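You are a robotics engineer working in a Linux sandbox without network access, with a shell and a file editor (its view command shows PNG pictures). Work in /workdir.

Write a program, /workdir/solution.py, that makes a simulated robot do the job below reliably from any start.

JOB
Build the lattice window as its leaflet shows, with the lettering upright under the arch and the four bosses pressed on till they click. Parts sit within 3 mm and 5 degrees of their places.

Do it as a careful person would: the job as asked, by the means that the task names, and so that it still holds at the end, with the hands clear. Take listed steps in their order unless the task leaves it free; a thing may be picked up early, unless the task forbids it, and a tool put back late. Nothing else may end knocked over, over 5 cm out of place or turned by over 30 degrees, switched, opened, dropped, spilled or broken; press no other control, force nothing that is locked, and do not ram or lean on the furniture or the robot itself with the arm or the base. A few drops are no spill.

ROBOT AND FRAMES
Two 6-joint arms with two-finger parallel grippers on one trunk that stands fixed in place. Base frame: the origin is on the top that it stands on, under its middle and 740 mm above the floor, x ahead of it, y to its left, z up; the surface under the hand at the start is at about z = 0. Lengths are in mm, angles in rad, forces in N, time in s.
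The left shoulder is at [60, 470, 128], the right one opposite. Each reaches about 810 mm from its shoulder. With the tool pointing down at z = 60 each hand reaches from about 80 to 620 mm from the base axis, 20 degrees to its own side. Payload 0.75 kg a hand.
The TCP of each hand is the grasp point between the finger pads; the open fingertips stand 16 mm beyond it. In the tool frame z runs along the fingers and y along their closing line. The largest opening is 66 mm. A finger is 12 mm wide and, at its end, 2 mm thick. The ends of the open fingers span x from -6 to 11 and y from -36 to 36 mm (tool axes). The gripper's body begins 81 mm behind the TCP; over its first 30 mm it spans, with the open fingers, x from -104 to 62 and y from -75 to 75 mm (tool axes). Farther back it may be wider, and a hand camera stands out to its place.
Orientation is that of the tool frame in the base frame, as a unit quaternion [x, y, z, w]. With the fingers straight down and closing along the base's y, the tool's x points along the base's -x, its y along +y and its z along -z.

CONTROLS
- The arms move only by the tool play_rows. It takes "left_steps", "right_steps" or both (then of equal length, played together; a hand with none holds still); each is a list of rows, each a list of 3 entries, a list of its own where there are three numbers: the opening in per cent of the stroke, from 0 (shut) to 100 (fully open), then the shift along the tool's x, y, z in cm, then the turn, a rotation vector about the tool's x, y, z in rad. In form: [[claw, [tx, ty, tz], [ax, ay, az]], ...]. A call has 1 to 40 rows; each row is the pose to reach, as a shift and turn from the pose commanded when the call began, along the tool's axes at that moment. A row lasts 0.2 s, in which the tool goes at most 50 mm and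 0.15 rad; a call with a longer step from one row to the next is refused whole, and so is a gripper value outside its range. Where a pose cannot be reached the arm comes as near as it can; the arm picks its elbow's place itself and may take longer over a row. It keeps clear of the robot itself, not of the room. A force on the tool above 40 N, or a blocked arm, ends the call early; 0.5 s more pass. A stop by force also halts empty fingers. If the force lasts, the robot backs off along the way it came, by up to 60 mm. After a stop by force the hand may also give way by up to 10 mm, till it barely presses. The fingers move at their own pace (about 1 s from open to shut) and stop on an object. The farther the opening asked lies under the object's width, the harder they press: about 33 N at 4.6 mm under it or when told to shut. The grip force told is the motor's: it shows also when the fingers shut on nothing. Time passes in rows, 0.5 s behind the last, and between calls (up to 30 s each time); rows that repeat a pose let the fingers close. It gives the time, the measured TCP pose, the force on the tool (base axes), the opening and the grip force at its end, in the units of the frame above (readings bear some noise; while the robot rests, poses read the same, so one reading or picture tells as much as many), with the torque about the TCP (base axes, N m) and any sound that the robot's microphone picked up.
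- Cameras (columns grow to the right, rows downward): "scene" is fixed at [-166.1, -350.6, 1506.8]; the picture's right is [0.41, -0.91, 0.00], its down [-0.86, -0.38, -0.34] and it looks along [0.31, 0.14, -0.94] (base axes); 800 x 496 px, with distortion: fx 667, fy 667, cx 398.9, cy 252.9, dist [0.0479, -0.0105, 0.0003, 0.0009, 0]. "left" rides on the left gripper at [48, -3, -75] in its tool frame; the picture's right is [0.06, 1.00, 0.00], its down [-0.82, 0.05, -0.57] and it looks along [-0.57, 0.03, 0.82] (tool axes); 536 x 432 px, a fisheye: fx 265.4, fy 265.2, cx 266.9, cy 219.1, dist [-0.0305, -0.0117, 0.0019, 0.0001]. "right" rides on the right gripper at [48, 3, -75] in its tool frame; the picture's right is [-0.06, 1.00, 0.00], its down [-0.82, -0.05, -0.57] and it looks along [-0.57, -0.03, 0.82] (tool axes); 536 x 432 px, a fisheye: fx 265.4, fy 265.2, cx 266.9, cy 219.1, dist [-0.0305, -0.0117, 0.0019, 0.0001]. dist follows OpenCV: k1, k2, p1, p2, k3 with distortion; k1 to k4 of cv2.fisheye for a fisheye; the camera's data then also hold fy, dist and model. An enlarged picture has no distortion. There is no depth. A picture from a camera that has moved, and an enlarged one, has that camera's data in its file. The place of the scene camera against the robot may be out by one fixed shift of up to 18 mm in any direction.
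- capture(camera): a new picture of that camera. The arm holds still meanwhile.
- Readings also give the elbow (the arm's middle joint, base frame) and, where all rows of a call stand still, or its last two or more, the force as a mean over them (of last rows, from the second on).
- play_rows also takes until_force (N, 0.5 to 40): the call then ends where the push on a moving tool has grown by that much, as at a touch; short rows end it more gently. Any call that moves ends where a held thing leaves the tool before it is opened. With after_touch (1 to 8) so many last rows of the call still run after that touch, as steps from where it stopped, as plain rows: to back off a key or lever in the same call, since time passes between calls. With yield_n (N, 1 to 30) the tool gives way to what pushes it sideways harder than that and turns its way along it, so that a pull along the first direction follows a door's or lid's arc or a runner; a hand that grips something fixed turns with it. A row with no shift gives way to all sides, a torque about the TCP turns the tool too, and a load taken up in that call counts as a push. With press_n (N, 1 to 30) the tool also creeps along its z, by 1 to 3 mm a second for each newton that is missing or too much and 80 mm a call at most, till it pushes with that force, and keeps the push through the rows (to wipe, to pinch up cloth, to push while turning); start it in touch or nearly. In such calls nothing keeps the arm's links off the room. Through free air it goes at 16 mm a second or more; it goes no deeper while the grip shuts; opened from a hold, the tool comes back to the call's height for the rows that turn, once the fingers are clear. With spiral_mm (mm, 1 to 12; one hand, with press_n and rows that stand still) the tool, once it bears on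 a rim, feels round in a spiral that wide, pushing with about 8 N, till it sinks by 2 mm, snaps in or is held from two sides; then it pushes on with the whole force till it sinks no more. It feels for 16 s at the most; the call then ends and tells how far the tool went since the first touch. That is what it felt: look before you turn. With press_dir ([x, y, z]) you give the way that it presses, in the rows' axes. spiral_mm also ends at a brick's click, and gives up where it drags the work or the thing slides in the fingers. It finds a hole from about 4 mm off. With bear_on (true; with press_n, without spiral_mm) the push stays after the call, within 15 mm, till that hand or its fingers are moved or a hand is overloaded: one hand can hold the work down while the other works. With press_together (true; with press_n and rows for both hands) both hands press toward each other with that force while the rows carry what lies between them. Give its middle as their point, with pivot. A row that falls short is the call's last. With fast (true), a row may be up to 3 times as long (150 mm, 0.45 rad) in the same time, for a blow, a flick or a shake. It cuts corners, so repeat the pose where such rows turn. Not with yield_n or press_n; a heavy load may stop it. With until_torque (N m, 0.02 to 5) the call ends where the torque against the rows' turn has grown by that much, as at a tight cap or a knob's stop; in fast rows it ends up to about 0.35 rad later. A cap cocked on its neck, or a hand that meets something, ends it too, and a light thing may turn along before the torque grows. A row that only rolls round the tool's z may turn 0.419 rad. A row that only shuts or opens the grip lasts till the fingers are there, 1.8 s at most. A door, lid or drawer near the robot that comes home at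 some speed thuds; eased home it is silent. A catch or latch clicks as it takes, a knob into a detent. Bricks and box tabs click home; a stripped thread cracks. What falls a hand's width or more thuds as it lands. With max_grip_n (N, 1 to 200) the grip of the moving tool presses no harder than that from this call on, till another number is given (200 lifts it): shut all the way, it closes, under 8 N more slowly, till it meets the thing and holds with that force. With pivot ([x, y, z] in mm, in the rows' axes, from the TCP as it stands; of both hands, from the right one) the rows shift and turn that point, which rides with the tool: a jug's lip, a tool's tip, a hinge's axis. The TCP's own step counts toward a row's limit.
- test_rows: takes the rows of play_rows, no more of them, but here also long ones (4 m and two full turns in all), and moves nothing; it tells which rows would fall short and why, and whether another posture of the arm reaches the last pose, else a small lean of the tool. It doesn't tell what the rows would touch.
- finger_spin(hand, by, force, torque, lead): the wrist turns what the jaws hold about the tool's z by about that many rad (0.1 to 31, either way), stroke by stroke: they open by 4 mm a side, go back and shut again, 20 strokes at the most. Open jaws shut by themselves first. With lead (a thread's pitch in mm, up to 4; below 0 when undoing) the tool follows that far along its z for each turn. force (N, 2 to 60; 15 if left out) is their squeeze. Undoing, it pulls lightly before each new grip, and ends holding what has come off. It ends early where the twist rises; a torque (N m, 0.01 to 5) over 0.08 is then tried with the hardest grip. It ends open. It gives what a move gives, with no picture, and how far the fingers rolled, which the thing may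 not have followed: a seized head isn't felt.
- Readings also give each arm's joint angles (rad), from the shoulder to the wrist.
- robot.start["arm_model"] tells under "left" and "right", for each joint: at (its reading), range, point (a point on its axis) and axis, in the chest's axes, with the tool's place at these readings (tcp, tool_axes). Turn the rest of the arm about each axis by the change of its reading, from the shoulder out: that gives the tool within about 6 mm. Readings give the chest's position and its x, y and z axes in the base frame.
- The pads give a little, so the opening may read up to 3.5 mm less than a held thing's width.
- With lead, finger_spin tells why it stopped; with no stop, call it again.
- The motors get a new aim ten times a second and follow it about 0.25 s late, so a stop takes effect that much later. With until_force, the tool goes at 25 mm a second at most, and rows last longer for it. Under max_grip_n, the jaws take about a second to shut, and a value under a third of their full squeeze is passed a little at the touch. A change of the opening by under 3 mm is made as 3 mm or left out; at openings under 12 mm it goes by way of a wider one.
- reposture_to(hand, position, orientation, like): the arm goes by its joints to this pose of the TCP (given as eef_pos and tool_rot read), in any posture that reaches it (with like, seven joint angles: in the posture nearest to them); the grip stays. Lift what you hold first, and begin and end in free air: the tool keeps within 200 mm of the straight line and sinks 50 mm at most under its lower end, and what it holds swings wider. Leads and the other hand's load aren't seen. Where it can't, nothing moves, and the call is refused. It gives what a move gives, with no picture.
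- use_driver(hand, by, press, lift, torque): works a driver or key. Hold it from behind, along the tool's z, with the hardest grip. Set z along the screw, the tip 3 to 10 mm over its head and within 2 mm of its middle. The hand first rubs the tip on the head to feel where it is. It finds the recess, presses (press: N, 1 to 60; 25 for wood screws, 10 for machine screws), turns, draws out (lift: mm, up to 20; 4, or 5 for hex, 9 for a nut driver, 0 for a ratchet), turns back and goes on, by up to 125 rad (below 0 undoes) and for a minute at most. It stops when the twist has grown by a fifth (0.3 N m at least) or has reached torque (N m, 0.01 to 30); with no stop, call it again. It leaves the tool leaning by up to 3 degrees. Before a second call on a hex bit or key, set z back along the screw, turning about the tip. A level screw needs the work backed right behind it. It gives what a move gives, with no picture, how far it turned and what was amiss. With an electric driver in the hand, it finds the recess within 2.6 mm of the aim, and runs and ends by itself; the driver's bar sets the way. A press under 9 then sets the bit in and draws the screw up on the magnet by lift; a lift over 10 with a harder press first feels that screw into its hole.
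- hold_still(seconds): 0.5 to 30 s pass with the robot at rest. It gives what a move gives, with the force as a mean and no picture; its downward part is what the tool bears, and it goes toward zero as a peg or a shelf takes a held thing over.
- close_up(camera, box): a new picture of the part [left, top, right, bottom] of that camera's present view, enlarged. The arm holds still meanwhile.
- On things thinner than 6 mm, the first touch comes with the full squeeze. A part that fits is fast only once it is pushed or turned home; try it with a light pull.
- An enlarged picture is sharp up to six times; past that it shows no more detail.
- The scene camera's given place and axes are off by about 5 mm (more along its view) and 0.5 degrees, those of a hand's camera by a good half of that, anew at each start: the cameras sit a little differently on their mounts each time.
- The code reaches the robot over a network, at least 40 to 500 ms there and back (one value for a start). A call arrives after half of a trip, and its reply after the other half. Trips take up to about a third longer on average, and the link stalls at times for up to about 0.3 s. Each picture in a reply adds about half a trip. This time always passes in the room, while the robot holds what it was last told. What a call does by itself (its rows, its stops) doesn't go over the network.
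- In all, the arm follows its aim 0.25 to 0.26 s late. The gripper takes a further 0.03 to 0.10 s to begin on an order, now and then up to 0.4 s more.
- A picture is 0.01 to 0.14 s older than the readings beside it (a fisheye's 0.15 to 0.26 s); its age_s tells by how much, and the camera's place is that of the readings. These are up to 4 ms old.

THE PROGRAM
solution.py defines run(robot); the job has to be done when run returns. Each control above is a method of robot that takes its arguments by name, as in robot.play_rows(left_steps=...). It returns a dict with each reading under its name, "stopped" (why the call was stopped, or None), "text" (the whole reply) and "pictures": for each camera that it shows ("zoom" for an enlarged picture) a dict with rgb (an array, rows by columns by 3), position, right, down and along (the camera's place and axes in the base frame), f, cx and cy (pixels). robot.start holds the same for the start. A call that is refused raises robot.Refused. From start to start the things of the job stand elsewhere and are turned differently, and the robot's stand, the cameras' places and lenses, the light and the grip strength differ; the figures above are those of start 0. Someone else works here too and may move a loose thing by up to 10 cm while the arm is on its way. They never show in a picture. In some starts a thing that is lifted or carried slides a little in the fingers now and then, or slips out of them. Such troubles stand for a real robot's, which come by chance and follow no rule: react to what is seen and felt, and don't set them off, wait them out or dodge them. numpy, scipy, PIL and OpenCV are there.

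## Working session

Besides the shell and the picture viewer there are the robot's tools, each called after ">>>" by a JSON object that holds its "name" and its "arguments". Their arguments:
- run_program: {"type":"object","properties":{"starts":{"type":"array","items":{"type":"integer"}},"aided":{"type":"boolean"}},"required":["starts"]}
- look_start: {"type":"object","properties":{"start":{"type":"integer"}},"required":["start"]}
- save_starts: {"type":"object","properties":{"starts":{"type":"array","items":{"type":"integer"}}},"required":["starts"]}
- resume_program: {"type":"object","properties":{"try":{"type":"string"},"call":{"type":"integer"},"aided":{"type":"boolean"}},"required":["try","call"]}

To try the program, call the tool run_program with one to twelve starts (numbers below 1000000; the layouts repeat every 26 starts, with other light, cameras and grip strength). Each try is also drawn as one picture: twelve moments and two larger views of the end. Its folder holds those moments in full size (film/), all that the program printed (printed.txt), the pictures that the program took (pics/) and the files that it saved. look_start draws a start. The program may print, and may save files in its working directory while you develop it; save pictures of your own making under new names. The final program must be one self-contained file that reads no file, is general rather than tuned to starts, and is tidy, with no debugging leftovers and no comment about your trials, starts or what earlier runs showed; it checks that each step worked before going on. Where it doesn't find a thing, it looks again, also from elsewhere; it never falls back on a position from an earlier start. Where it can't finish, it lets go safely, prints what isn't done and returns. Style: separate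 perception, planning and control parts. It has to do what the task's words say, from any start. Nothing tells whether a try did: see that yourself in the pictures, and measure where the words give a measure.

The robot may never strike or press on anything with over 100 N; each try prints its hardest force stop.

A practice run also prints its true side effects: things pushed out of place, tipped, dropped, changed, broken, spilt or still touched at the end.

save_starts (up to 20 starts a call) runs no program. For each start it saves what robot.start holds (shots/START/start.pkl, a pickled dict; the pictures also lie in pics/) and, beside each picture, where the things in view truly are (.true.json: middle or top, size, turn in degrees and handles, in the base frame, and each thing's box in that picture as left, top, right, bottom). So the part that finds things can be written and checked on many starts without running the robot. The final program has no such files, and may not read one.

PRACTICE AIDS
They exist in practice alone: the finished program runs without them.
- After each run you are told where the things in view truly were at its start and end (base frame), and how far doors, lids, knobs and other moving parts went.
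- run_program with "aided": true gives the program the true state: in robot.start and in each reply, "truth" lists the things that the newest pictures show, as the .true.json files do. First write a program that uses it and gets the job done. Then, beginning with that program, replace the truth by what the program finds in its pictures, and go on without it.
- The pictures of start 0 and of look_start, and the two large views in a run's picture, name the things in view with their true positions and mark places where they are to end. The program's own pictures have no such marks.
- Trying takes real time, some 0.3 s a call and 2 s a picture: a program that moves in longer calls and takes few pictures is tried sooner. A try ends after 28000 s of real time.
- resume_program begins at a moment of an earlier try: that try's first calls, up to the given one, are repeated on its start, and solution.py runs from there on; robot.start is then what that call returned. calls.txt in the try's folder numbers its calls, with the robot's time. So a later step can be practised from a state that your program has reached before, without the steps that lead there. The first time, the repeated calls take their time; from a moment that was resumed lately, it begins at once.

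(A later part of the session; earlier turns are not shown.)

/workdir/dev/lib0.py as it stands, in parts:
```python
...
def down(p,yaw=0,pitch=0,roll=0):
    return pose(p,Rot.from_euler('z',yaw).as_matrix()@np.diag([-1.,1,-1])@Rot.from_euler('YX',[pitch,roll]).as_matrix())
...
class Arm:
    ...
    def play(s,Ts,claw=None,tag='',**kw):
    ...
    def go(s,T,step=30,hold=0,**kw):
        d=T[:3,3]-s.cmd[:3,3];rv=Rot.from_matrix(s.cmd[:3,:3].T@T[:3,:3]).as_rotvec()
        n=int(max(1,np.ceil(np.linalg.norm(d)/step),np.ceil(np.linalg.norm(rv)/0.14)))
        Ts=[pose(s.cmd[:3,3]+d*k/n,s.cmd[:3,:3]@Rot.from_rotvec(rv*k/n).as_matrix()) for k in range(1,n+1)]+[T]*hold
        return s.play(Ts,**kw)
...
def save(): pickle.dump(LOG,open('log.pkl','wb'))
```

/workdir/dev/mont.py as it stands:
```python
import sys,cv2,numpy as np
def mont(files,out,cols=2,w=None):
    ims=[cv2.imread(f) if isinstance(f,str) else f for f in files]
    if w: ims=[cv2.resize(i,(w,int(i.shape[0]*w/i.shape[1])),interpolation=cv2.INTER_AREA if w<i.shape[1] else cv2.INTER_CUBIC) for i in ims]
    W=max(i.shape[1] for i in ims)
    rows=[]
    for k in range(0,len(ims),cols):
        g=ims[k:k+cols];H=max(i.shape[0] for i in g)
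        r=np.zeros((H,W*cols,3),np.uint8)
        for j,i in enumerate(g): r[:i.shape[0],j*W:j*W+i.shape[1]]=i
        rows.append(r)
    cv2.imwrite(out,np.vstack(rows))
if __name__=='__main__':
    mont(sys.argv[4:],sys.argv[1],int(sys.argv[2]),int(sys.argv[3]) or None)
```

```bash
cd /workdir && python3 - <<'E'
import pickle,numpy as np,sys
sys.path.insert(0,'dev')
from mont import mont
from scipy.spatial.transform import Rotation as Rot
np.set_printoptions(precision=2,suppress=True,linewidth=200)
L=pickle.load(open('runs/005_start0/log.pkl','rb'))
ims=[]
for e in L:
    if e['kind']=='move':
        print(e['tag'],e['cmd'][:3,3],e['read'][:3,3]-e['cmd'][:3,3],(Rot.from_matrix(e['read'][:3,:3]@e['cmd'][:3,:3].T).as_rotvec()*1000).round(),e['rep']['right_contact_force'],e['npic'],round(e['dt'],2))
    else:
        p=e['pic'];print('pic',round(e['dt'],2),p['rgb'].shape,p['f'],p['cx'],p['cy'],p['along'],p['position'],p.get('model'));ims.append(p['rgb'][:,:,::-1])
mont(ims[:6],'dev/a.jpg',3);mont(ims[6:],'dev/b.jpg',2)
E
```

```text
 [ 280. -100.  200.] [-0.1 -5.  -0.1] [-10.   2.  -2.] [-6.1, -12.3, -4.3] 0 1.29
pic 0.68 (432, 536, 3) 265.4 266.9 219.1 [ 0.57 -0.04 -0.82] [ 231.5 -101.4  275. ] fisheye
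 [ 320. -100.  120.] [ 1.  -0.5  4. ] [ 2. -8. -2.] [1.1, 3.4, 5.5] 0 0.78
pic 0.57 (432, 536, 3) 265.4 266.9 219.1 [ 0.58 -0.04 -0.81] [272.2 -99.  199.3] fisheye
 [ 320. -100.   80.] [ 0.7 -1.   4.9] [ 2. -8. -2.] [1.7, 3.1, 5.3] 0 0.67
pic 0.95 (432, 536, 3) 265.4 266.9 219.1 [ 0.58 -0.03 -0.81] [271.8 -99.2 160.3] fisheye
 [ 320. -100.  100.] [-0.4 -2.9 -9.2] [-18.   7.  -2.] [-4.6, -7.7, -5.0] 0 1.47
pic 0.71 (432, 536, 3) 265.4 266.9 219.1 [ 0.03  0.56 -0.83] [ 318.1 -149.5  167.4] fisheye
 [ 300. -100.  170.] [-0.3 -0.4 -5. ] [-16.   1.   2.] [-7.6, -7.9, -4.1] 0 1.62
pic 0.98 (432, 536, 3) 265.4 266.9 219.1 [ 0.11 -0.05 -0.99] [293.6 -97.1 254.6] fisheye
 [ 320. -160.  100.] [ 1.2 -0.8 -8.5] [-25.  13.  -5.] [10.4, 11.5, 1.0] 0 1.16
pic 0.7 (432, 536, 3) 265.4 266.9 219.1 [ 0.42  0.36 -0.83] [ 287.  -191.9  168.2] fisheye
 [ 320. -100.   80.] [-0.3 -3.3  0.3] [-8.  0.  0.] [-4.1, -6.7, -0.2] 0 1.01
pic 0.86 (536, 536, 3) 442.8 265.1 275.0 [ 0.57 -0.04 -0.82] [ 271.4 -100.8  155.9] None
pic 0.7 (536, 536, 3) 125.0 267.8 267.8 [ 0.57 -0.04 -0.82] [ 271.4 -100.8  155.9] None
pic 0.63 (536, 536, 3) 258.9 554.9 554.9 [ 0.57 -0.04 -0.82] [ 271.4 -100.8  155.9] None
pic 0.64 (536, 536, 3) 226.7 264.7 444.9 [ 0.57 -0.04 -0.82] [ 271.4 -100.8  155.9] None
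ax0 [ 321. -100.   80.] [-1.4 -3.3  0.1] [-8.  0.  0.] [-8.9, -11.5, -0.5] 0 0.42
ax0 [ 322. -100.   80.] [-1.7 -2.2 -0.1] [-8. -2.  0.] [-7.9, -11.2, -0.7] 0 0.39
ax0 [ 323. -100.   80.] [-2.6 -2.2 -0.3] [-8.  0.  0.] [-8.7, -11.7, -0.9] 0 0.34
ax0 [ 324. -100.   80.] [-2.4 -1.3  0.3] [-6. -4. -2.] [-9.8, -12.5, -2.4] 0 0.38
ax0 [ 326. -100.   80.] [-2.8 -1.1 -1.1] [-6. -2. -2.] [-9.9, -11.8, -1.2] 0 0.41
ax0 [ 328. -100.   80.] [-2.5 -1.2 -0.5] [-6. -4. -2.] [-9.5, -12.6, -2.7] 0 0.87
ax0 [ 330. -100.   80.] [-2.9 -1.3 -0.2] [-6. -2. -2.] [-10.7, -12.9, -3.0] 0 0.38
ax0 [ 329. -100.   80.] [-1.9 -1.3 -0.2] [-6. -2. -2.] [-9.6, -12.6, -3.0] 0 0.37
ax0 [ 328. -100.   80.] [-0.9 -1.3 -0.2] [-6. -2. -2.] [-4.0, -5.1, 0.9] 0 0.4
ax0 [ 327. -100.   80.] [ 0.1 -1.3 -0.2] [-6. -2. -2.] [-6.7, -8.5, -0.8] 0 0.37
ax0 [ 326. -100.   80.] [ 1.1 -1.2 -0.2] [-6. -2. -2.] [-2.1, -4.2, 1.2] 0 0.37
ax0 [ 325. -100.   80.] [ 2.3 -0.9 -0.2] [-4. -4. -2.] [2.3, 2.3, 3.9] 0 0.65
ax0 [ 324. -100.   80.] [ 3.1 -0.5 -0.3] [-4. -4. -2.] [4.2, 4.9, 3.2] 0 0.34
ax0 [ 323. -100.   80.] [ 2.8 -0.3 -0.8] [-6. -4. -2.] [3.7, 4.9, 3.7] 0 0.34
ax0 [ 322. -100.   80.] [ 1.8 -0.1 -2.1] [-6. -2.  0.] [5.1, 6.1, 3.5] 0 0.38
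ax0 [ 321. -100.   80.] [ 2.5  0.3 -2.4] [-6. -2.  0.] [5.5, 5.8, 3.9] 0 0.37
ax0 [ 320. -100.   80.] [ 2.1 -0.8 -3.9] [-10.   2.   0.] [6.6, 8.3, 2.6] 0 0.35
ax0 [ 318. -100.   80.] [ 2.   0.  -5.1] [-12.   2.   0.] [6.7, 8.5, 2.5] 0 0.57
ax0 [ 316. -100.   80.] [ 2.  -0.6 -7.1] [-16.   6.   0.] [7.9, 9.7, 0.9] 0 0.37
ax0 [ 314. -100.   80.] [ 1.5 -1.  -8.9] [-20.   6.   0.] [8.2, 10.6, 1.6] 0 0.37
ax0 [ 316. -100.   80.] [-0.5 -1.  -8.9] [-20.   6.   0.] [3.1, 6.6, -0.8] 0 0.34
ax0 [ 318. -100.   80.] [-1.9 -1.5 -8.9] [-20.   6.  -2.] [-0.6, 0.0, -2.9] 0 0.36
ax0 [ 320. -100.   80.] [-2.5 -2.4 -8.8] [-20.   6.   0.] [-4.8, -5.0, -4.2] 0 0.36
ax1 [320. -99.  80.] [-1.9 -2.4 -8. ] [-18.   6.   0.] [-6.7, -8.7, -4.8] 0 0.77
ax1 [320. -98.  80.] [-1.8 -2.9 -7.2] [-16.   6.   0.] [-6.3, -8.1, -3.9] 0 0.37
ax1 [320. -97.  80.] [-0.7 -2.5 -4.7] [-12.   2.   0.] [-6.5, -10.0, -3.3] 0 0.37
ax1 [320. -96.  80.] [-0.2 -2.2 -3.3] [-10.   0.   0.] [-6.6, -11.2, -2.7] 0 0.39
ax1 [320. -94.  80.] [ 0.3 -2.9 -1.4] [-8. -2.  0.] [-8.3, -12.8, -2.0] 0 0.37
ax1 [320. -92.  80.] [ 0.2 -2.6 -0.5] [-6. -4.  0.] [-8.5, -13.1, -1.7] 0 0.38
ax1 [320. -90.  80.] [ 0.  -3.6 -0.7] [-6. -4.  0.] [-8.6, -13.7, -2.1] 0 0.75
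ax1 [320. -91.  80.] [-0.1 -2.1 -0.3] [-6. -4.  0.] [-8.1, -12.0, -2.2] 0 0.36
ax1 [320. -92.  80.] [-0.1 -1.1 -0.3] [-6. -4.  0.] [-6.3, -9.9, -0.9] 0 0.38
ax1 [320. -93.  80.] [ 0.   0.  -0.4] [-6. -4.  0.] [-1.4, -1.5, 1.9] 0 0.38
ax1 [320. -94.  80.] [ 0.   1.  -0.4] [-6. -4.  0.] [0.7, 1.8, 2.7] 0 0.35
ax1 [320. -95.  80.] [-0.1  0.7 -1.8] [-8. -2. -2.] [4.3, 7.7, 3.8] 0 0.37
ax1 [320. -96.  80.] [ 0.1  1.4 -2. ] [-8.  0. -2.] [4.4, 7.8, 3.3] 0 0.72
ax1 [320. -97.  80.] [-0.6  0.8 -4.4] [-12.   2.  -2.] [5.3, 9.7, 2.9] 0 0.37
ax1 [320. -98.  80.] [-0.8  1.  -4.9] [-12.   4.  -2.] [6.1, 8.7, 1.9] 0 0.35
ax1 [320. -99.  80.] [-0.2  0.8 -6.4] [-14.   4.   0.] [6.6, 9.4, 1.8] 0 0.35
ax1 [ 320. -100.   80.] [-0.6  1.4 -6.8] [-16.   6.   0.] [6.5, 10.7, 2.5] 0 0.37
ax1 [ 320. -102.   80.] [-0.7  0.8 -9.7] [-22.   8.   0.] [7.4, 12.5, 0.5] 0 0.36
ax1 [ 320. -104.   80.] [ -1.2   0.5 -11.8] [-24.  10.   0.] [9.5, 13.4, 0.4] 0 0.76
ax1 [ 320. -106.   80.] [ -0.6   0.5 -12.4] [-26.  12.  -2.] [9.2, 14.3, -0.3] 0 0.38
ax1 [ 320. -104.   80.] [ -0.6  -1.6 -12.4] [-26.  12.  -2.] [2.9, 4.5, -3.6] 0 0.39
ax1 [ 320. -102.   80.] [ -0.4  -3.3 -12. ] [-26.  12.  -2.] [-3.6, -5.3, -6.2] 0 0.39
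ax1 [ 320. -100.   80.] [ -0.3  -3.8 -10.6] [-22.  10.   0.] [-3.5, -6.6, -5.5] 0 0.37
ax2 [ 320. -100.   81.] [ -0.2  -3.8 -11.5] [-22.  10.   0.] [-3.9, -5.7, -6.0] 0 0.38
ax2 [ 320. -100.   82.] [  0.   -3.1 -10.7] [-22.   8.   0.] [-4.6, -6.1, -4.7] 0 0.8
ax2 [ 320. -100.   83.] [ -0.2  -3.3 -11.7] [-22.  10.   0.] [-2.0, -4.8, -5.7] 0 0.37
ax2 [ 320. -100.   84.] [ -0.5  -3.5 -12.6] [-26.  12.   0.] [-1.8, -3.9, -6.0] 0 0.39
ax2 [ 320. -100.   86.] [ -0.8  -4.  -14.1] [-28.  14.   0.] [-2.2, -2.4, -7.1] 0 0.38
ax2 [ 320. -100.   88.] [ -0.4  -3.3 -14.5] [-28.  14.   0.] [-1.4, -3.8, -6.4] 0 0.39
ax2 [ 320. -100.   90.] [ -0.6  -3.3 -15.2] [-30.  16.   0.] [-1.6, -3.8, -7.0] 0 0.38
ax2 [ 320. -100.   89.] [ -0.5  -3.1 -13.9] [-30.  16.   0.] [3.6, 3.5, -3.4] 0 0.7
ax2 [ 320. -100.   88.] [ -0.4  -2.9 -12.9] [-30.  14.   0.] [4.3, 5.8, -2.7] 0 0.36
ax2 [ 320. -100.   87.] [  0.   -2.2 -11.8] [-26.  12.   0.] [8.0, 9.2, -0.4] 0 0.36
ax2 [ 320. -100.   86.] [  0.3  -1.8 -10.8] [-24.  10.   0.] [7.6, 10.1, -0.1] 0 0.37
ax2 [ 320. -100.   85.] [ 0.3 -1.5 -9.9] [-22.  10.   0.] [6.9, 8.6, 0.5] 0 0.38
ax2 [ 320. -100.   84.] [ 1.  -1.1 -8.9] [-20.   8.   0.] [7.6, 10.1, 1.0] 0 0.38
ax2 [ 320. -100.   83.] [ 0.5 -1.6 -9.5] [-22.   8.   0.] [8.5, 12.5, 1.0] 0 0.67
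ax2 [ 320. -100.   82.] [ 0.6 -1.5 -8.6] [-20.   8.   0.] [6.6, 8.9, 1.3] 0 0.38
ax2 [ 320. -100.   81.] [ 0.7 -1.1 -7.5] [-18.   6.   0.] [7.6, 9.0, 1.5] 0 0.34
ax2 [ 320. -100.   80.] [ 0.6 -0.9 -7. ] [-16.   6.   0.] [7.8, 10.9, 1.8] 0 0.33
ax2 [ 320. -100.   78.] [ 0.5 -1.3 -6.6] [-16.   6.   0.] [7.6, 9.5, 0.9] 0 0.33
ax2 [ 320. -100.   76.] [ 0.9 -0.9 -5.2] [-14.   4.   0.] [6.5, 9.2, 1.3] 0 0.35
ax2 [ 320. -100.   74.] [ 0.7 -0.7 -3.9] [-12.   2.   0.] [5.4, 6.1, 1.9] 0 0.57
ax2 [ 320. -100.   76.] [ 0.7 -0.8 -6.4] [-12.   2.   0.] [6.0, 8.0, 1.1] 0 0.34
ax2 [ 320. -100.   78.] [ 0.  -2.  -8.4] [-18.   6.   0.] [-1.8, -1.3, -3.7] 0 0.37
ax2 [ 320. -100.   80.] [ -0.6  -2.5 -10.4] [-20.   8.   0.] [-1.9, -4.3, -4.2] 0 0.35
still [ 320. -100.   80.] [ -0.6  -2.5 -10.4] [-20.   8.   0.] [-2.1, -4.0, -4.2] 0 0.38
still [ 320. -100.   80.] [ -0.6  -2.5 -10.4] [-20.   8.   0.] [-2.0, -4.0, -5.2] 0 0.38
still [ 320. -100.   80.] [ -0.6  -2.5 -10.4] [-20.   8.   0.] [-1.8, -4.3, -4.7] 0 0.67
```

View /workdir/dev/a.jpg

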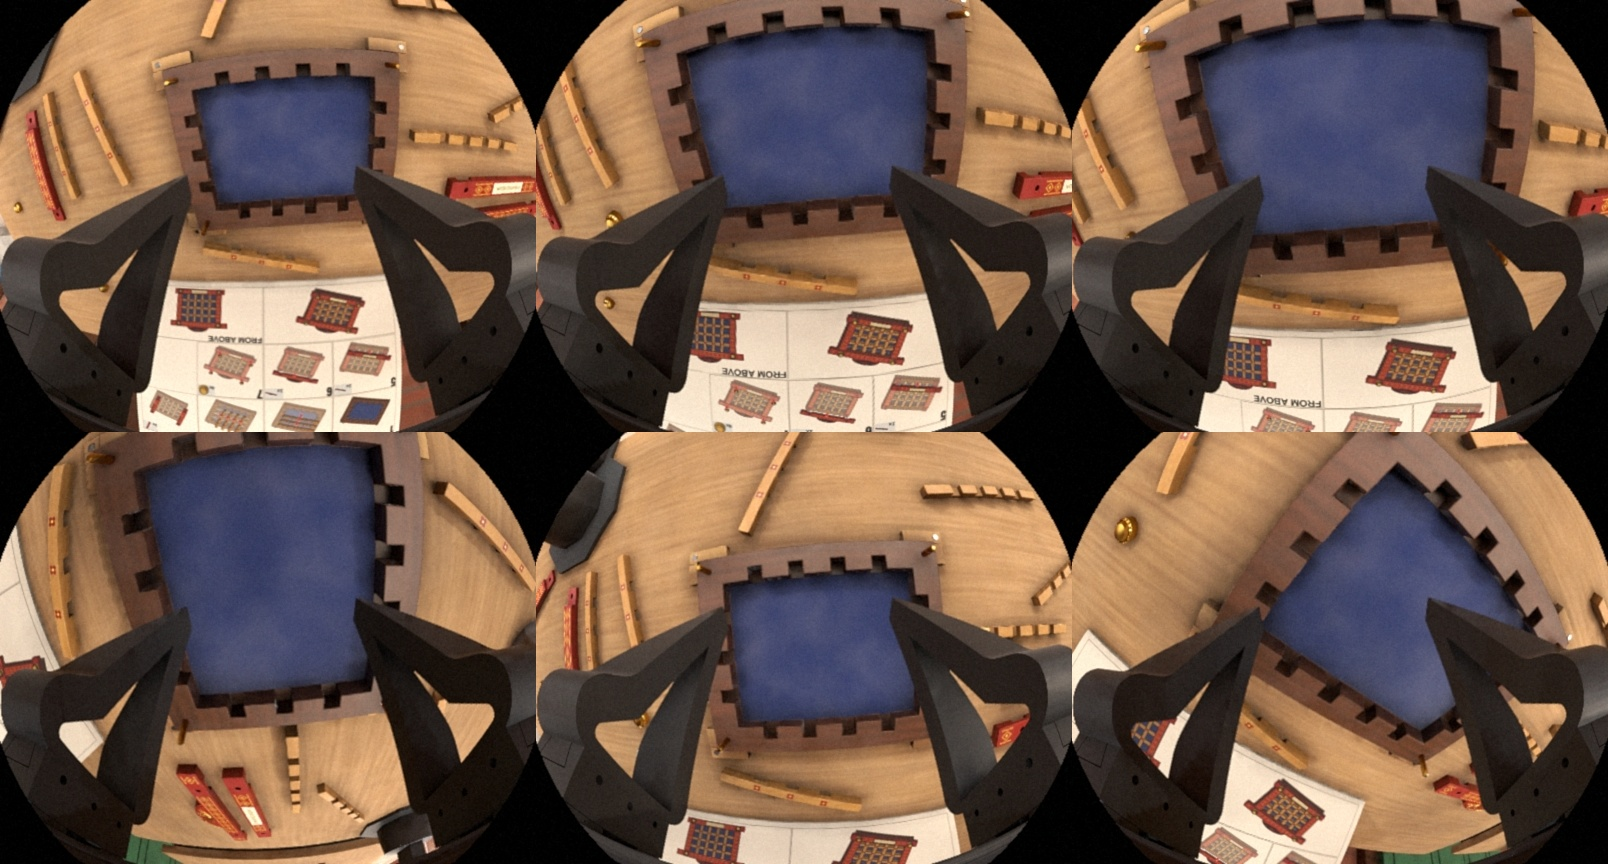

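View /workdir/dev/b.jpg

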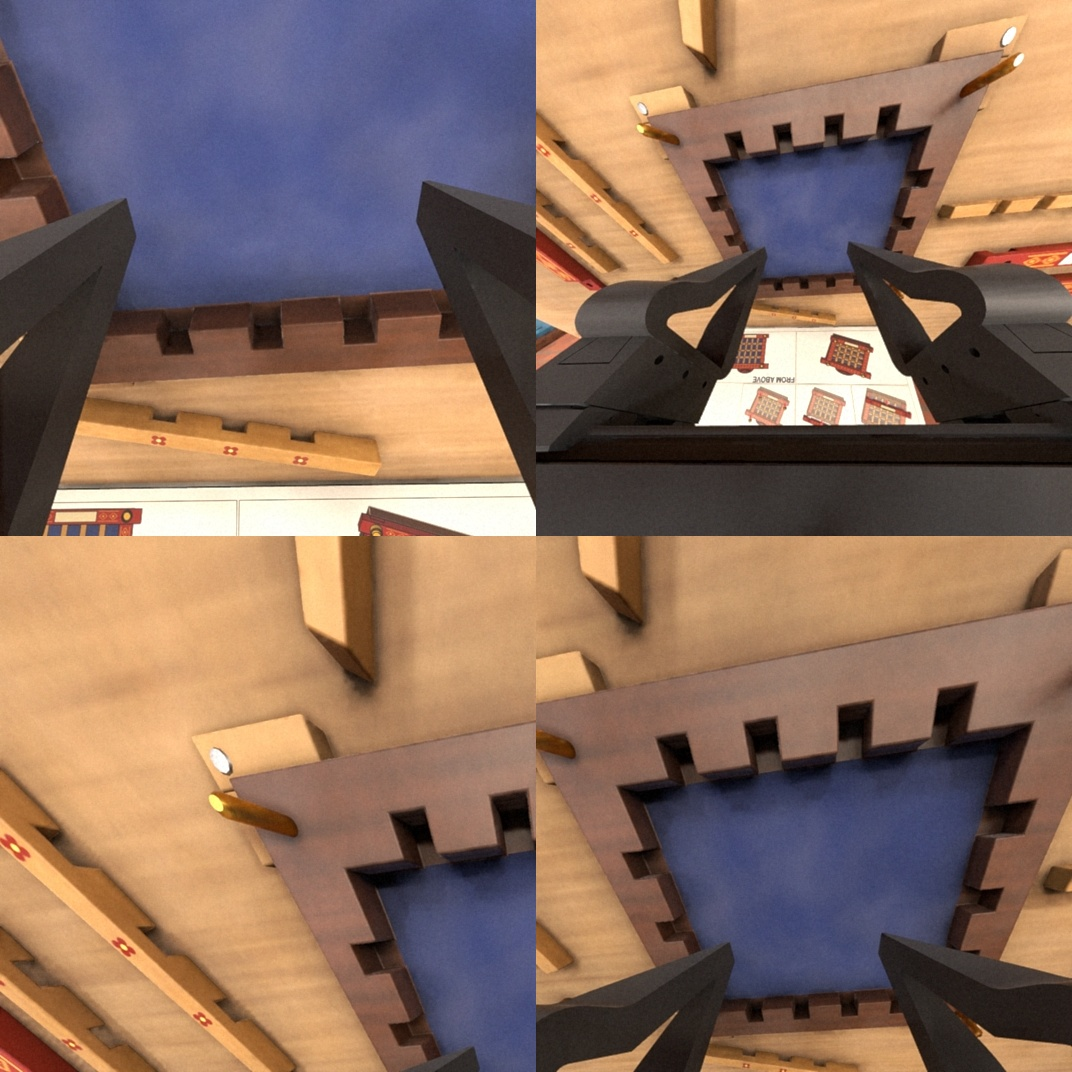

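```bash
cd /workdir && cat > dev/kin.py <<'E'
import numpy as np
from scipy.spatial.transform import Rotation as Rot
IDX=[0,1,3,4,5,6]
class Kin:
    def __init__(s,start,side):
        m=start['arm_model'][side]
        C=np.array(start['chest axes']).T;c=np.array(start['chest position'])
        C=np.eye(3);c=np.array([0,0,128.])
        s.q0=np.array(m['at'])[IDX];s.P=np.array(m['point'])[IDX]@C.T+c;s.A=np.array(m['axis'])[IDX]@C.T
        s.A/=np.linalg.norm(s.A,axis=1)[:,None]
        s.rng=np.array(m['range'])[IDX]
        s.T0=np.eye(4);s.T0[:3,3]=C@m['tcp']+c;s.T0[:3,:3]=Rot.from_matrix(C@np.array(m['tool_axes']).T).as_matrix()
    def fk(s,q,jac=False):
        M=np.eye(4);ax=[];pt=[]
        for a,p,d in zip(s.A,s.P,q-s.q0):
            ax.append(M[:3,:3]@a);pt.append(M[:3,:3]@p+M[:3,3])
            R=Rot.from_rotvec(a*d).as_matrix();E=np.eye(4);E[:3,:3]=R;E[:3,3]=p-R@p
            M=M@E
        T=M@s.T0
        if not jac:return T
        ax=np.array(ax);pt=np.array(pt)
        return T,np.vstack([np.cross(ax,T[:3,3]-pt).T,ax.T])
    def ik(s,T,q):
        q=np.array(q,float)
        for i in range(20):
            F,J=s.fk(q,True)
            e=np.r_[T[:3,3]-F[:3,3],Rot.from_matrix(T[:3,:3]@F[:3,:3].T).as_rotvec()]
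            d=np.linalg.solve(J,e);q+=d
            if abs(d).max()<1e-7:break
        return q
    def fuse(s,rep,side):
        q=np.array(rep[side+'_joint angles'])[IDX]
        F,J=s.fk(q,True)
        e=np.r_[rep[side+'_eef_pos']-F[:3,3],(Rot.from_quat(rep[side+'_tool_rot'])*Rot.from_matrix(F[:3,:3].T)).as_rotvec()]
        W=np.r_[[1/.1]*3,[1/.001]*3]
        return q+np.linalg.lstsq(np.vstack([J*W[:,None],np.eye(6)/.0006]),np.r_[e*W,np.zeros(6)],rcond=None)[0],e
E
python3 - <<'E'
import pickle,numpy as np,sys
sys.path.insert(0,'dev')
from kin import *
np.set_printoptions(precision=1,suppress=True,linewidth=200)
L=pickle.load(open('runs/005_start0/log.pkl','rb'))
st=pickle.load(open('shots/0/start.pkl','rb'))
K=Kin(st,'right');qp=None
for e in L[:62]:
    if e['kind']=='move':
        q,err=K.fuse(e['rep'],'right');qc=K.ik(e['cmd'],q)
        if qp is None or not e['tag']:qp=q
        print(e['tag'],(qc-qp)*1000,(q-qp)*1000,(qc-q)*1000,err*[1,1,1,1000,1000,1000])
E
```

```text
 [  4.2   8.1 -11.9   3.5  -6.7   2.3] [0. 0. 0. 0. 0. 0.] [  4.2   8.1 -11.9   3.5  -6.7   2.3] [ 0.   0.1  0.1  1.3 -0.6 -0.2]
 [ 0.1  6.2  4.2  5.5 -5.2 -2.9] [0. 0. 0. 0. 0. 0.] [ 0.1  6.2  4.2  5.5 -5.2 -2.9] [ 0.2  0.3  0.   1.8 -1.2 -0.3]
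 [ 0.2 10.7  0.1  5.6 -4.4 -3.1] [0. 0. 0. 0. 0. 0.] [ 0.2 10.7  0.1  5.6 -4.4 -3.1] [-0.1 -0.3  0.1 -0.7  0.4 -0.9]
 [  0.8 -14.  -10.1   4.8   4.5  -3.1] [0. 0. 0. 0. 0. 0.] [  0.8 -14.  -10.1   4.8   4.5  -3.1] [-0.1 -0.6 -0.4 -1.4  0.4  0.3]
 [-3.7 -8.  -3.6  9.4  0.6 -2. ] [0. 0. 0. 0. 0. 0.] [-3.7 -8.  -3.6  9.4  0.6 -2. ] [ 0.3 -0.   0.2 -0.3  0.4 -0.8]
 [  0.2 -28.4  10.6   7.  -10.6  -7.8] [0. 0. 0. 0. 0. 0.] [  0.2 -28.4  10.6   7.  -10.6  -7.8] [-0.  -0.3  0.3  1.  -0.1  0.1]
 [ 1.5  5.4 -7.6  5.3 -4.1 -0.8] [0. 0. 0. 0. 0. 0.] [ 1.5  5.4 -7.6  5.3 -4.1 -0.8] [-0.3  0.1 -0.  -0.1  0.9  1.1]
ax0 [ -0.3   7.2 -10.5   5.3  -3.   -2.6] [ 0.1  0.3  0.2  0.1 -0.1  0. ] [ -0.4   6.9 -10.7   5.3  -2.9  -2.6] [-0.4  0.1 -0.2 -0.1  0.9  1.1]
ax0 [ -2.1   9.  -13.5   5.3  -1.9  -4.4] [ 0.4  3.9 -4.9 -0.2  0.1  0.1] [-2.5  5.1 -8.6  5.6 -1.9 -4.5] [-0.5  0.1 -0.  -0.9 -0.5  1.1]
ax0 [ -3.9  10.9 -16.4   5.3  -0.7  -6.2] [ 0.1  4.4 -4.9  0.   0.   0. ] [ -4.    6.5 -11.5   5.3  -0.8  -6.2] [-0.4  0.1 -0.2 -0.9  1.5  1.1]
ax0 [ -5.7  12.7 -19.4   5.3   0.4  -7.9] [ -0.6   6.4 -10.2  -0.5   0.1   0.4] [-5.1  6.3 -9.2  5.8  0.3 -8.4] [ 0.  -0.1  0.3 -0.5 -1.4 -0.9]
ax0 [ -9.3  16.4 -25.4   5.3   2.6 -11.5] [ -3.5  12.  -14.3  -0.   -0.3  -2.6] [ -5.8   4.4 -11.1   5.4   2.9  -8.9] [-0.1  0.1  0.1  0.3  0.  -0.9]
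ax0 [-12.8  20.2 -31.4   5.3   4.9 -15.1] [ -7.5  14.5 -20.6  -0.5   2.1  -6.6] [ -5.3   5.7 -10.8   5.8   2.8  -8.5] [-0.2 -0.2 -0.4 -2.1 -0.3 -0.9]
ax0 [-16.4  23.9 -37.5   5.3   7.3 -18.6] [-10.7  17.4 -26.1  -0.1   5.3  -9.6] [ -5.7   6.5 -11.4   5.5   1.9  -9. ] [-0.1 -0.1  0.3 -0.5  0.6 -0.9]
ax0 [-14.6  22.  -34.4   5.3   6.1 -16.8] [-10.7  17.4 -26.1  -0.1   5.3  -9.6] [-3.9  4.6 -8.4  5.5  0.8 -7.2] [-0.1 -0.1  0.3 -0.5  0.6 -0.9]
ax0 [-12.8  20.2 -31.4   5.3   4.9 -15.1] [-10.7  17.4 -26.1  -0.1   5.3  -9.6] [-2.2  2.7 -5.3  5.5 -0.4 -5.4] [-0.1 -0.1  0.3 -0.5  0.6 -0.9]
ax0 [-11.   18.3 -28.4   5.3   3.8 -13.3] [-10.7  17.4 -26.1  -0.1   5.3  -9.6] [-0.4  0.9 -2.3  5.5 -1.5 -3.7] [-0.1 -0.1  0.3 -0.5  0.6 -0.9]
ax0 [ -9.3  16.4 -25.4   5.3   2.6 -11.5] [-10.6  17.5 -26.2  -0.1   5.2  -9.6] [ 1.3 -1.1  0.9  5.4 -2.6 -1.9] [-0.1 -0.   0.3 -0.5  0.6 -0.9]
ax0 [ -7.5  14.6 -22.4   5.3   1.5  -9.7] [-10.4  17.9 -26.9  -0.3   3.8  -8.8] [ 3.  -3.3  4.5  5.6 -2.3 -0.9] [-0.5 -0.5 -0.3 -1.8  0.9  0.1]
ax0 [ -5.7  12.7 -19.4   5.3   0.4  -7.9] [ -9.4  17.8 -26.4  -0.4   2.8  -8.5] [ 3.7 -5.1  7.   5.8 -2.5  0.6] [ 0.4 -0.2  0.2 -0.1 -0.3 -1.9]
ax0 [ -3.9  10.9 -16.4   5.3  -0.7  -6.2] [ -7.1  17.7 -24.4  -0.3   2.8  -6.5] [ 3.2 -6.8  8.   5.6 -3.6  0.3] [-0.2  0.3  0.3 -0.5 -1.4 -0.9]
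ax0 [ -2.1   9.  -13.5   5.3  -1.9  -4.4] [ -3.2  18.1 -20.7  -0.2   1.7  -3. ] [ 1.1 -9.1  7.2  5.5 -3.6 -1.3] [-0.3 -0.  -0.2  1.1 -0.6  1.1]
ax0 [ -0.3   7.2 -10.5   5.3  -3.   -2.6] [ -2.   18.  -19.4  -0.4  -0.5  -2. ] [  1.7 -10.8   8.9   5.7  -2.4  -0.6] [ 0.3  0.   0.1  1.1 -0.6  0.1]
ax0 [ 1.5  5.4 -7.6  5.3 -4.1 -0.8] [ -1.2  18.  -14.1   0.2  -0.3  -1.8] [  2.7 -12.6   6.5   5.2  -3.8   1.1] [-0.2  0.1 -0.   1.2  0.6  0.1]
ax0 [ 5.1  1.7 -1.8  5.3 -6.3  2.9] [ 3.8 18.1 -9.9 -0.2 -3.9  4. ] [  1.3 -16.3   8.1   5.6  -2.3  -1.1] [-0.3 -0.  -0.1 -0.8  0.6  1.1]
ax0 [ 8.8 -1.9  4.   5.3 -8.4  6.5] [ 6.5 18.2 -2.8  0.2 -6.6  5.4] [  2.3 -20.    6.7   5.2  -1.8   1.1] [-0.3 -0.1 -0.1 -1.5  2.3 -1. ]
ax0 [ 12.4  -5.4   9.7   5.3 -10.6  10.2] [10.8 17.8  4.3 -0.5 -8.7 11. ] [  1.6 -23.3   5.4   5.8  -1.8  -0.8] [-0.3 -0.1 -0.  -1.4 -0.4  1. ]
ax0 [ 8.8 -1.9  4.   5.3 -8.4  6.5] [10.8 17.8  4.3 -0.5 -8.7 11. ] [ -2.  -19.7  -0.3   5.8   0.3  -4.5] [-0.3 -0.1 -0.  -1.4 -0.4  1. ]
ax0 [ 5.1  1.7 -1.8  5.3 -6.3  2.9] [ 8.9 17.8  4.4 -0.2 -8.7  9.5] [ -3.8 -16.   -6.2   5.5   2.4  -6.7] [-0.4 -0.1 -0.  -1.4 -0.5 -1. ]
ax0 [ 1.5  5.4 -7.6  5.3 -4.1 -0.8] [ 5.4 17.7  4.2 -0.6 -8.7  5.2] [ -3.9 -12.3 -11.8   5.9   4.6  -5.9] [-0.1 -0.2  0.1 -1.4 -0.5  0. ]
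ax1 [  2.8   8.  -11.8   5.3  -2.5   0.5] [ 5.5 18.5 -0.3 -0.3 -7.3  5.2] [ -2.7 -10.5 -11.5   5.6   4.7  -4.7] [-0.   0.1 -0.2 -1.1  0.6  0. ]
ax1 [  4.   10.6 -15.9   5.3  -0.9   1.8] [ 5.7 18.5 -3.1  0.1 -5.3  5.2] [ -1.7  -7.9 -12.8   5.2   4.4  -3.4] [-0.2  0.2 -0.2  0.1  1.2  0.1]
ax1 [  5.3  13.2 -20.1   5.3   0.7   3. ] [  5.7  18.2 -11.5  -0.2  -1.8   5.2] [-0.4 -5.  -8.7  5.5  2.4 -2.1] [-0.3 -0.2 -0.3 -0.8  0.6  0.1]
ax1 [  6.6  15.8 -24.3   5.3   2.2   4.3] [  6.4  18.7 -17.5  -0.2   1.1   5.4] [ 0.1 -2.9 -6.8  5.6  1.1 -1.1] [ 0.1  0.2 -0.3  0.4 -0.8 -0.9]
ax1 [  9.1  21.  -32.8   5.3   5.5   6.8] [  7.1  18.4 -23.6  -0.3   3.3   7.1] [ 1.9  2.6 -9.2  5.7  2.2 -0.3] [-0.5 -0.  -0.3 -2.5  0.7  1.1]
ax1 [ 11.5  26.3 -41.3   5.3   8.7   9.3] [ 10.3  22.4 -33.1  -0.5   7.2   9.4] [ 1.2  3.9 -8.3  5.9  1.6 -0.1] [-0.  -0.1  0.3 -0.5 -1.3 -0.8]
ax1 [ 14.   31.6 -49.9   5.3  12.   11.7] [ 12.   24.6 -35.9  -0.7   7.3  11.3] [  2.    7.  -14.    6.    4.7   0.4] [ 0.1 -0.3  0.2 -1.4 -0.8 -0.8]
ax1 [ 12.8  28.9 -45.6   5.3  10.4  10.5] [ 12.7  25.8 -39.4  -0.5  10.3  12.2] [ 0.1  3.1 -6.2  5.8  0.  -1.7] [-0.3 -0.3 -0.1 -1.4 -0.7  0.2]
ax1 [ 11.5  26.3 -41.3   5.3   8.7   9.3] [ 12.7  25.8 -39.4  -0.5  10.3  12.2] [-1.2  0.5 -1.9  5.8 -1.6 -2.9] [-0.3 -0.3 -0.1 -1.4 -0.7  0.2]
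ax1 [ 10.3  23.7 -37.1   5.3   7.1   8. ] [ 12.7  26.1 -39.6  -0.5  10.1  12.2] [-2.4 -2.5  2.6  5.9 -3.  -4.2] [-0.2 -0.2 -0.2 -1.4 -0.7  0.2]
ax1 [  9.1  21.  -32.8   5.3   5.5   6.8] [ 12.7  26.1 -39.6  -0.5  10.1  12.2] [-3.6 -5.1  6.8  5.9 -4.6 -5.4] [-0.2 -0.2 -0.2 -1.4 -0.7  0.2]
ax1 [  7.8  18.4 -28.6   5.3   3.9   5.6] [ 11.1  25.5 -33.5  -0.2   6.9  12.3] [-3.2 -7.1  4.9  5.6 -3.  -6.7] [-0.2  0.3  0.4 -0.1 -1.   0.1]
ax1 [  6.6  15.8 -24.3   5.3   2.2   4.3] [ 10.3  25.7 -33.2  -0.    7.1  11.3] [ -3.8 -10.    8.9   5.3  -4.8  -7. ] [-0.  -0.   0.2 -0.1  1.  -0.9]
ax1 [  5.3  13.2 -20.1   5.3   0.7   3. ] [  9.3  26.1 -25.4   0.3   3.5   9.6] [ -4.  -13.    5.3   5.1  -2.8  -6.5] [-0.7 -0.  -0.3 -1.6  1.2 -0.9]
ax1 [  4.   10.6 -15.9   5.3  -0.9   1.8] [  8.7  25.4 -22.3   0.4   3.    9.4] [ -4.7 -14.8   6.3   4.9  -3.9  -7.6] [-0.2  0.2  0.4  1.7  1.  -0.9]
ax1 [  2.8   8.  -11.8   5.3  -2.5   0.5] [  6.5  25.8 -17.7  -0.2  -0.5   6.9] [ -3.7 -17.8   6.    5.6  -2.   -6.4] [ 0.1  0.3  0.3  1.3 -0.2  1.1]
ax1 [ 1.5  5.4 -7.6  5.3 -4.1 -0.8] [  6.6  25.6 -15.9  -0.1  -0.3   6.9] [ -5.1 -20.3   8.3   5.4  -3.7  -7.7] [0.1 0.4 0.4 1.  0.7 1.1]
ax1 [-1.   0.2  0.7  5.3 -7.2 -3.3] [ 3.7 26.2 -6.5 -0.5 -4.5  4. ] [ -4.7 -26.    7.2   5.8  -2.7  -7.3] [-0.3 -0.3 -0.2 -2.6  0.9  1.1]
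ax1 [ -3.6  -4.9   8.9   5.3 -10.3  -5.9] [ 1.6 25.6  2.2 -0.4 -7.1  2. ] [ -5.2 -30.5   6.7   5.7  -3.1  -7.8] [-0.2 -0.1  0.1  1.1 -1.2  1. ]
ax1 [ -6.2 -10.   17.    5.3 -13.3  -8.5] [-2.1 23.4  7.8 -0.2 -8.8 -1.5] [ -4.1 -33.4   9.3   5.5  -4.5  -7. ] [-0.1 -0.5 -0.4 -1.   0.7 -2. ]
ax1 [ -3.6  -4.9   8.9   5.3 -10.3  -5.9] [-2.2 22.9  8.7 -0.2 -9.3 -1.5] [ -1.4 -27.8   0.2   5.6  -1.   -4.4] [ 0.3 -0.1  0.1  0.7 -0.5 -2. ]
ax1 [-1.   0.2  0.7  5.3 -7.2 -3.3] [-2.2 23.   7.2 -0.2 -8.8 -1.5] [  1.2 -22.8  -6.5   5.6   1.6  -1.8] [ 0.1 -0.3 -0.  -1.   0.7 -2. ]
```

```bash
cd /workdir
cat > dev/rect.py <<'E'
import json,cv2,numpy as np
def load(f):
    p=json.load(open(f+'.json'));p['rgb']=cv2.imread(f+'.png')[:,:,::-1];return p
def rect(p,c,yaw,z,L,W,res):
    u,v=np.meshgrid(np.arange(-L/2,L/2,res),-np.arange(-W/2,W/2,res))
    a=np.radians(yaw)
    P=np.stack([c[0]+u*np.cos(a)-v*np.sin(a),c[1]+u*np.sin(a)+v*np.cos(a),0*u+z],-1)-p['position']
    X,Y,Z=P@p['right'],P@p['down'],P@p['along']
    im=cv2.remap(p['rgb'][:,:,::-1].copy(),(p['f']*X/Z+p['cx']).astype('f'),(p['f']*Y/Z+p['cy']).astype('f'),cv2.INTER_CUBIC)
    for x in range(-int(L/20)*10,int(L/2),10):
        i=int(round((x+L/2)/res));cv2.line(im,(i,0),(i,8),(0,255,0),1);cv2.putText(im,str(x),(i-10,20),0,.35,(0,255,0))
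    return im
E
python3 - <<'E'
import sys;sys.path.insert(0,'dev')
from rect import *;from mont import mont
d='runs/004_start21/pics/'
ims=[rect(load(d+'009_zoom'),(452,257),-86,16,320,70,.2),rect(load(d+'009_zoom'),(350,179),96,16,320,50,.2),rect(load(d+'010_zoom'),(215,166),-86,16,320,40,.2),rect(load(d+'011_zoom'),(323,-449),-1,16,320,50,.2),rect(load(d+'011_zoom'),(372,-493),0,16,320,60,.2)]
mont(ims,'dev/a.jpg',1)
E
```

```text
(no output)
```

View /workdir/dev/a.jpg

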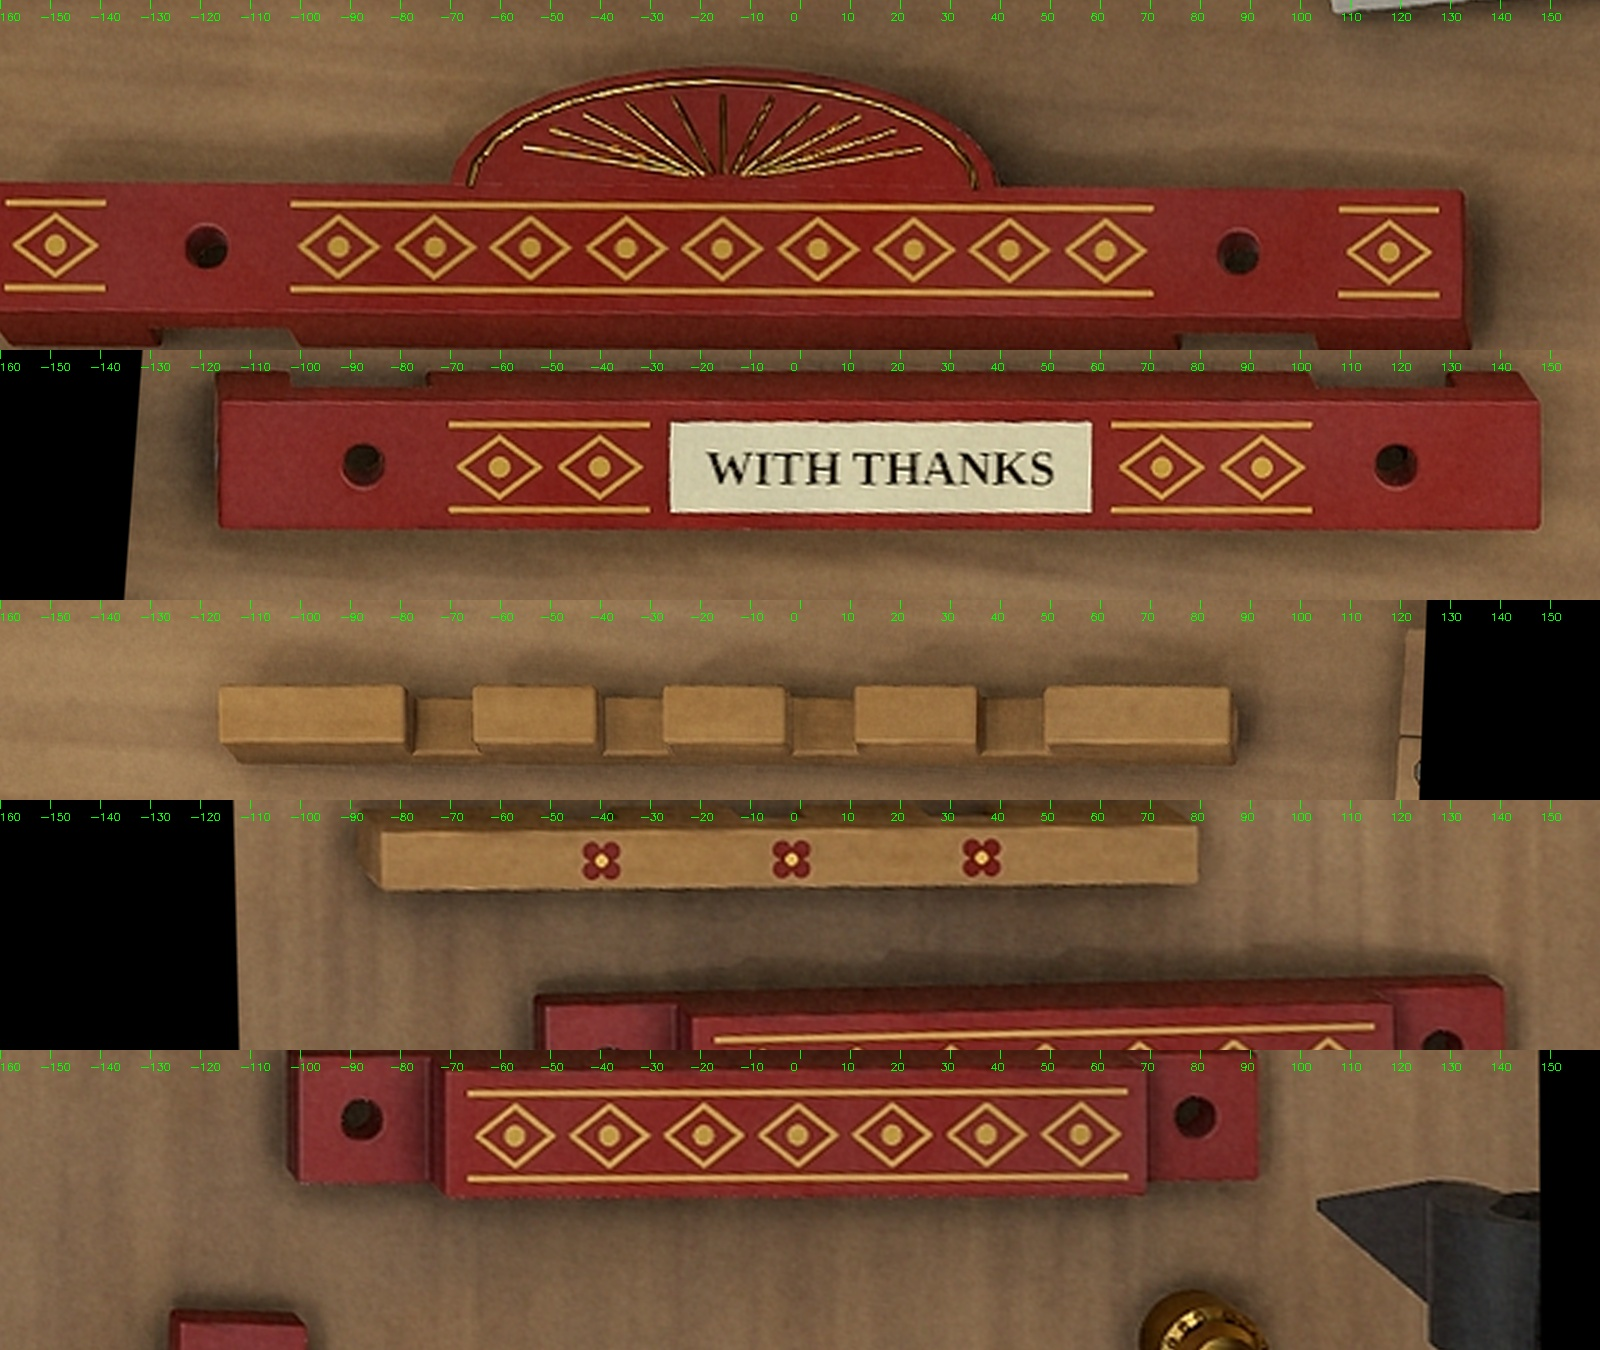

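```bash
cd /workdir && cat > dev/e2.py <<'E'
def run(robot):
    R=Arm(robot,'right');K=Kin(robot.start,'right');R.cmd=K.T0.copy()
    c=np.array([320,0,0.])
    R.go(down(c+[0,0,200]));R.go(down(c+[0,0,70]),hold=2)
    q=K.ik(R.cmd,K.q0)
    for j,n in [(0,16),(1,16),(2,24),(3,24),(4,20),(5,20)]:
        for k in range(n):
            q[j]+=0.0008
            R.play([K.fk(q)],tag=f'j{j}')
        if j==1: q[j]-=0.025
        if j==2: q[j]-=0.008
        for k in range(n+8):
            q[j]-=0.0008
            R.play([K.fk(q)],tag=f'j{j}')
    for step in (30,5,2):
      for k in range(5):
        R.go(down(c+[0,0,110]),tag='up')
        R.go(down(c+[0,0,70]),step=step,tag=f'dn{step}')
    save()
E
cat dev/lib0.py dev/kin.py dev/e2.py > solution.py; sed -i 's/    R=Arm(robot,.right.);K=/    L=Arm(robot,"left");L.go(down([330,470,230]))\n&/' solution.py; tail -22 solution.py | head -5
```

```text
        W=np.r_[[1/.1]*3,[1/.001]*3]
        return q+np.linalg.lstsq(np.vstack([J*W[:,None],np.eye(6)/.0006]),np.r_[e*W,np.zeros(6)],rcond=None)[0],e
def run(robot):
    L=Arm(robot,"left");L.go(down([330,470,230]))
    R=Arm(robot,'right');K=Kin(robot.start,'right');R.cmd=K.T0.copy()
```

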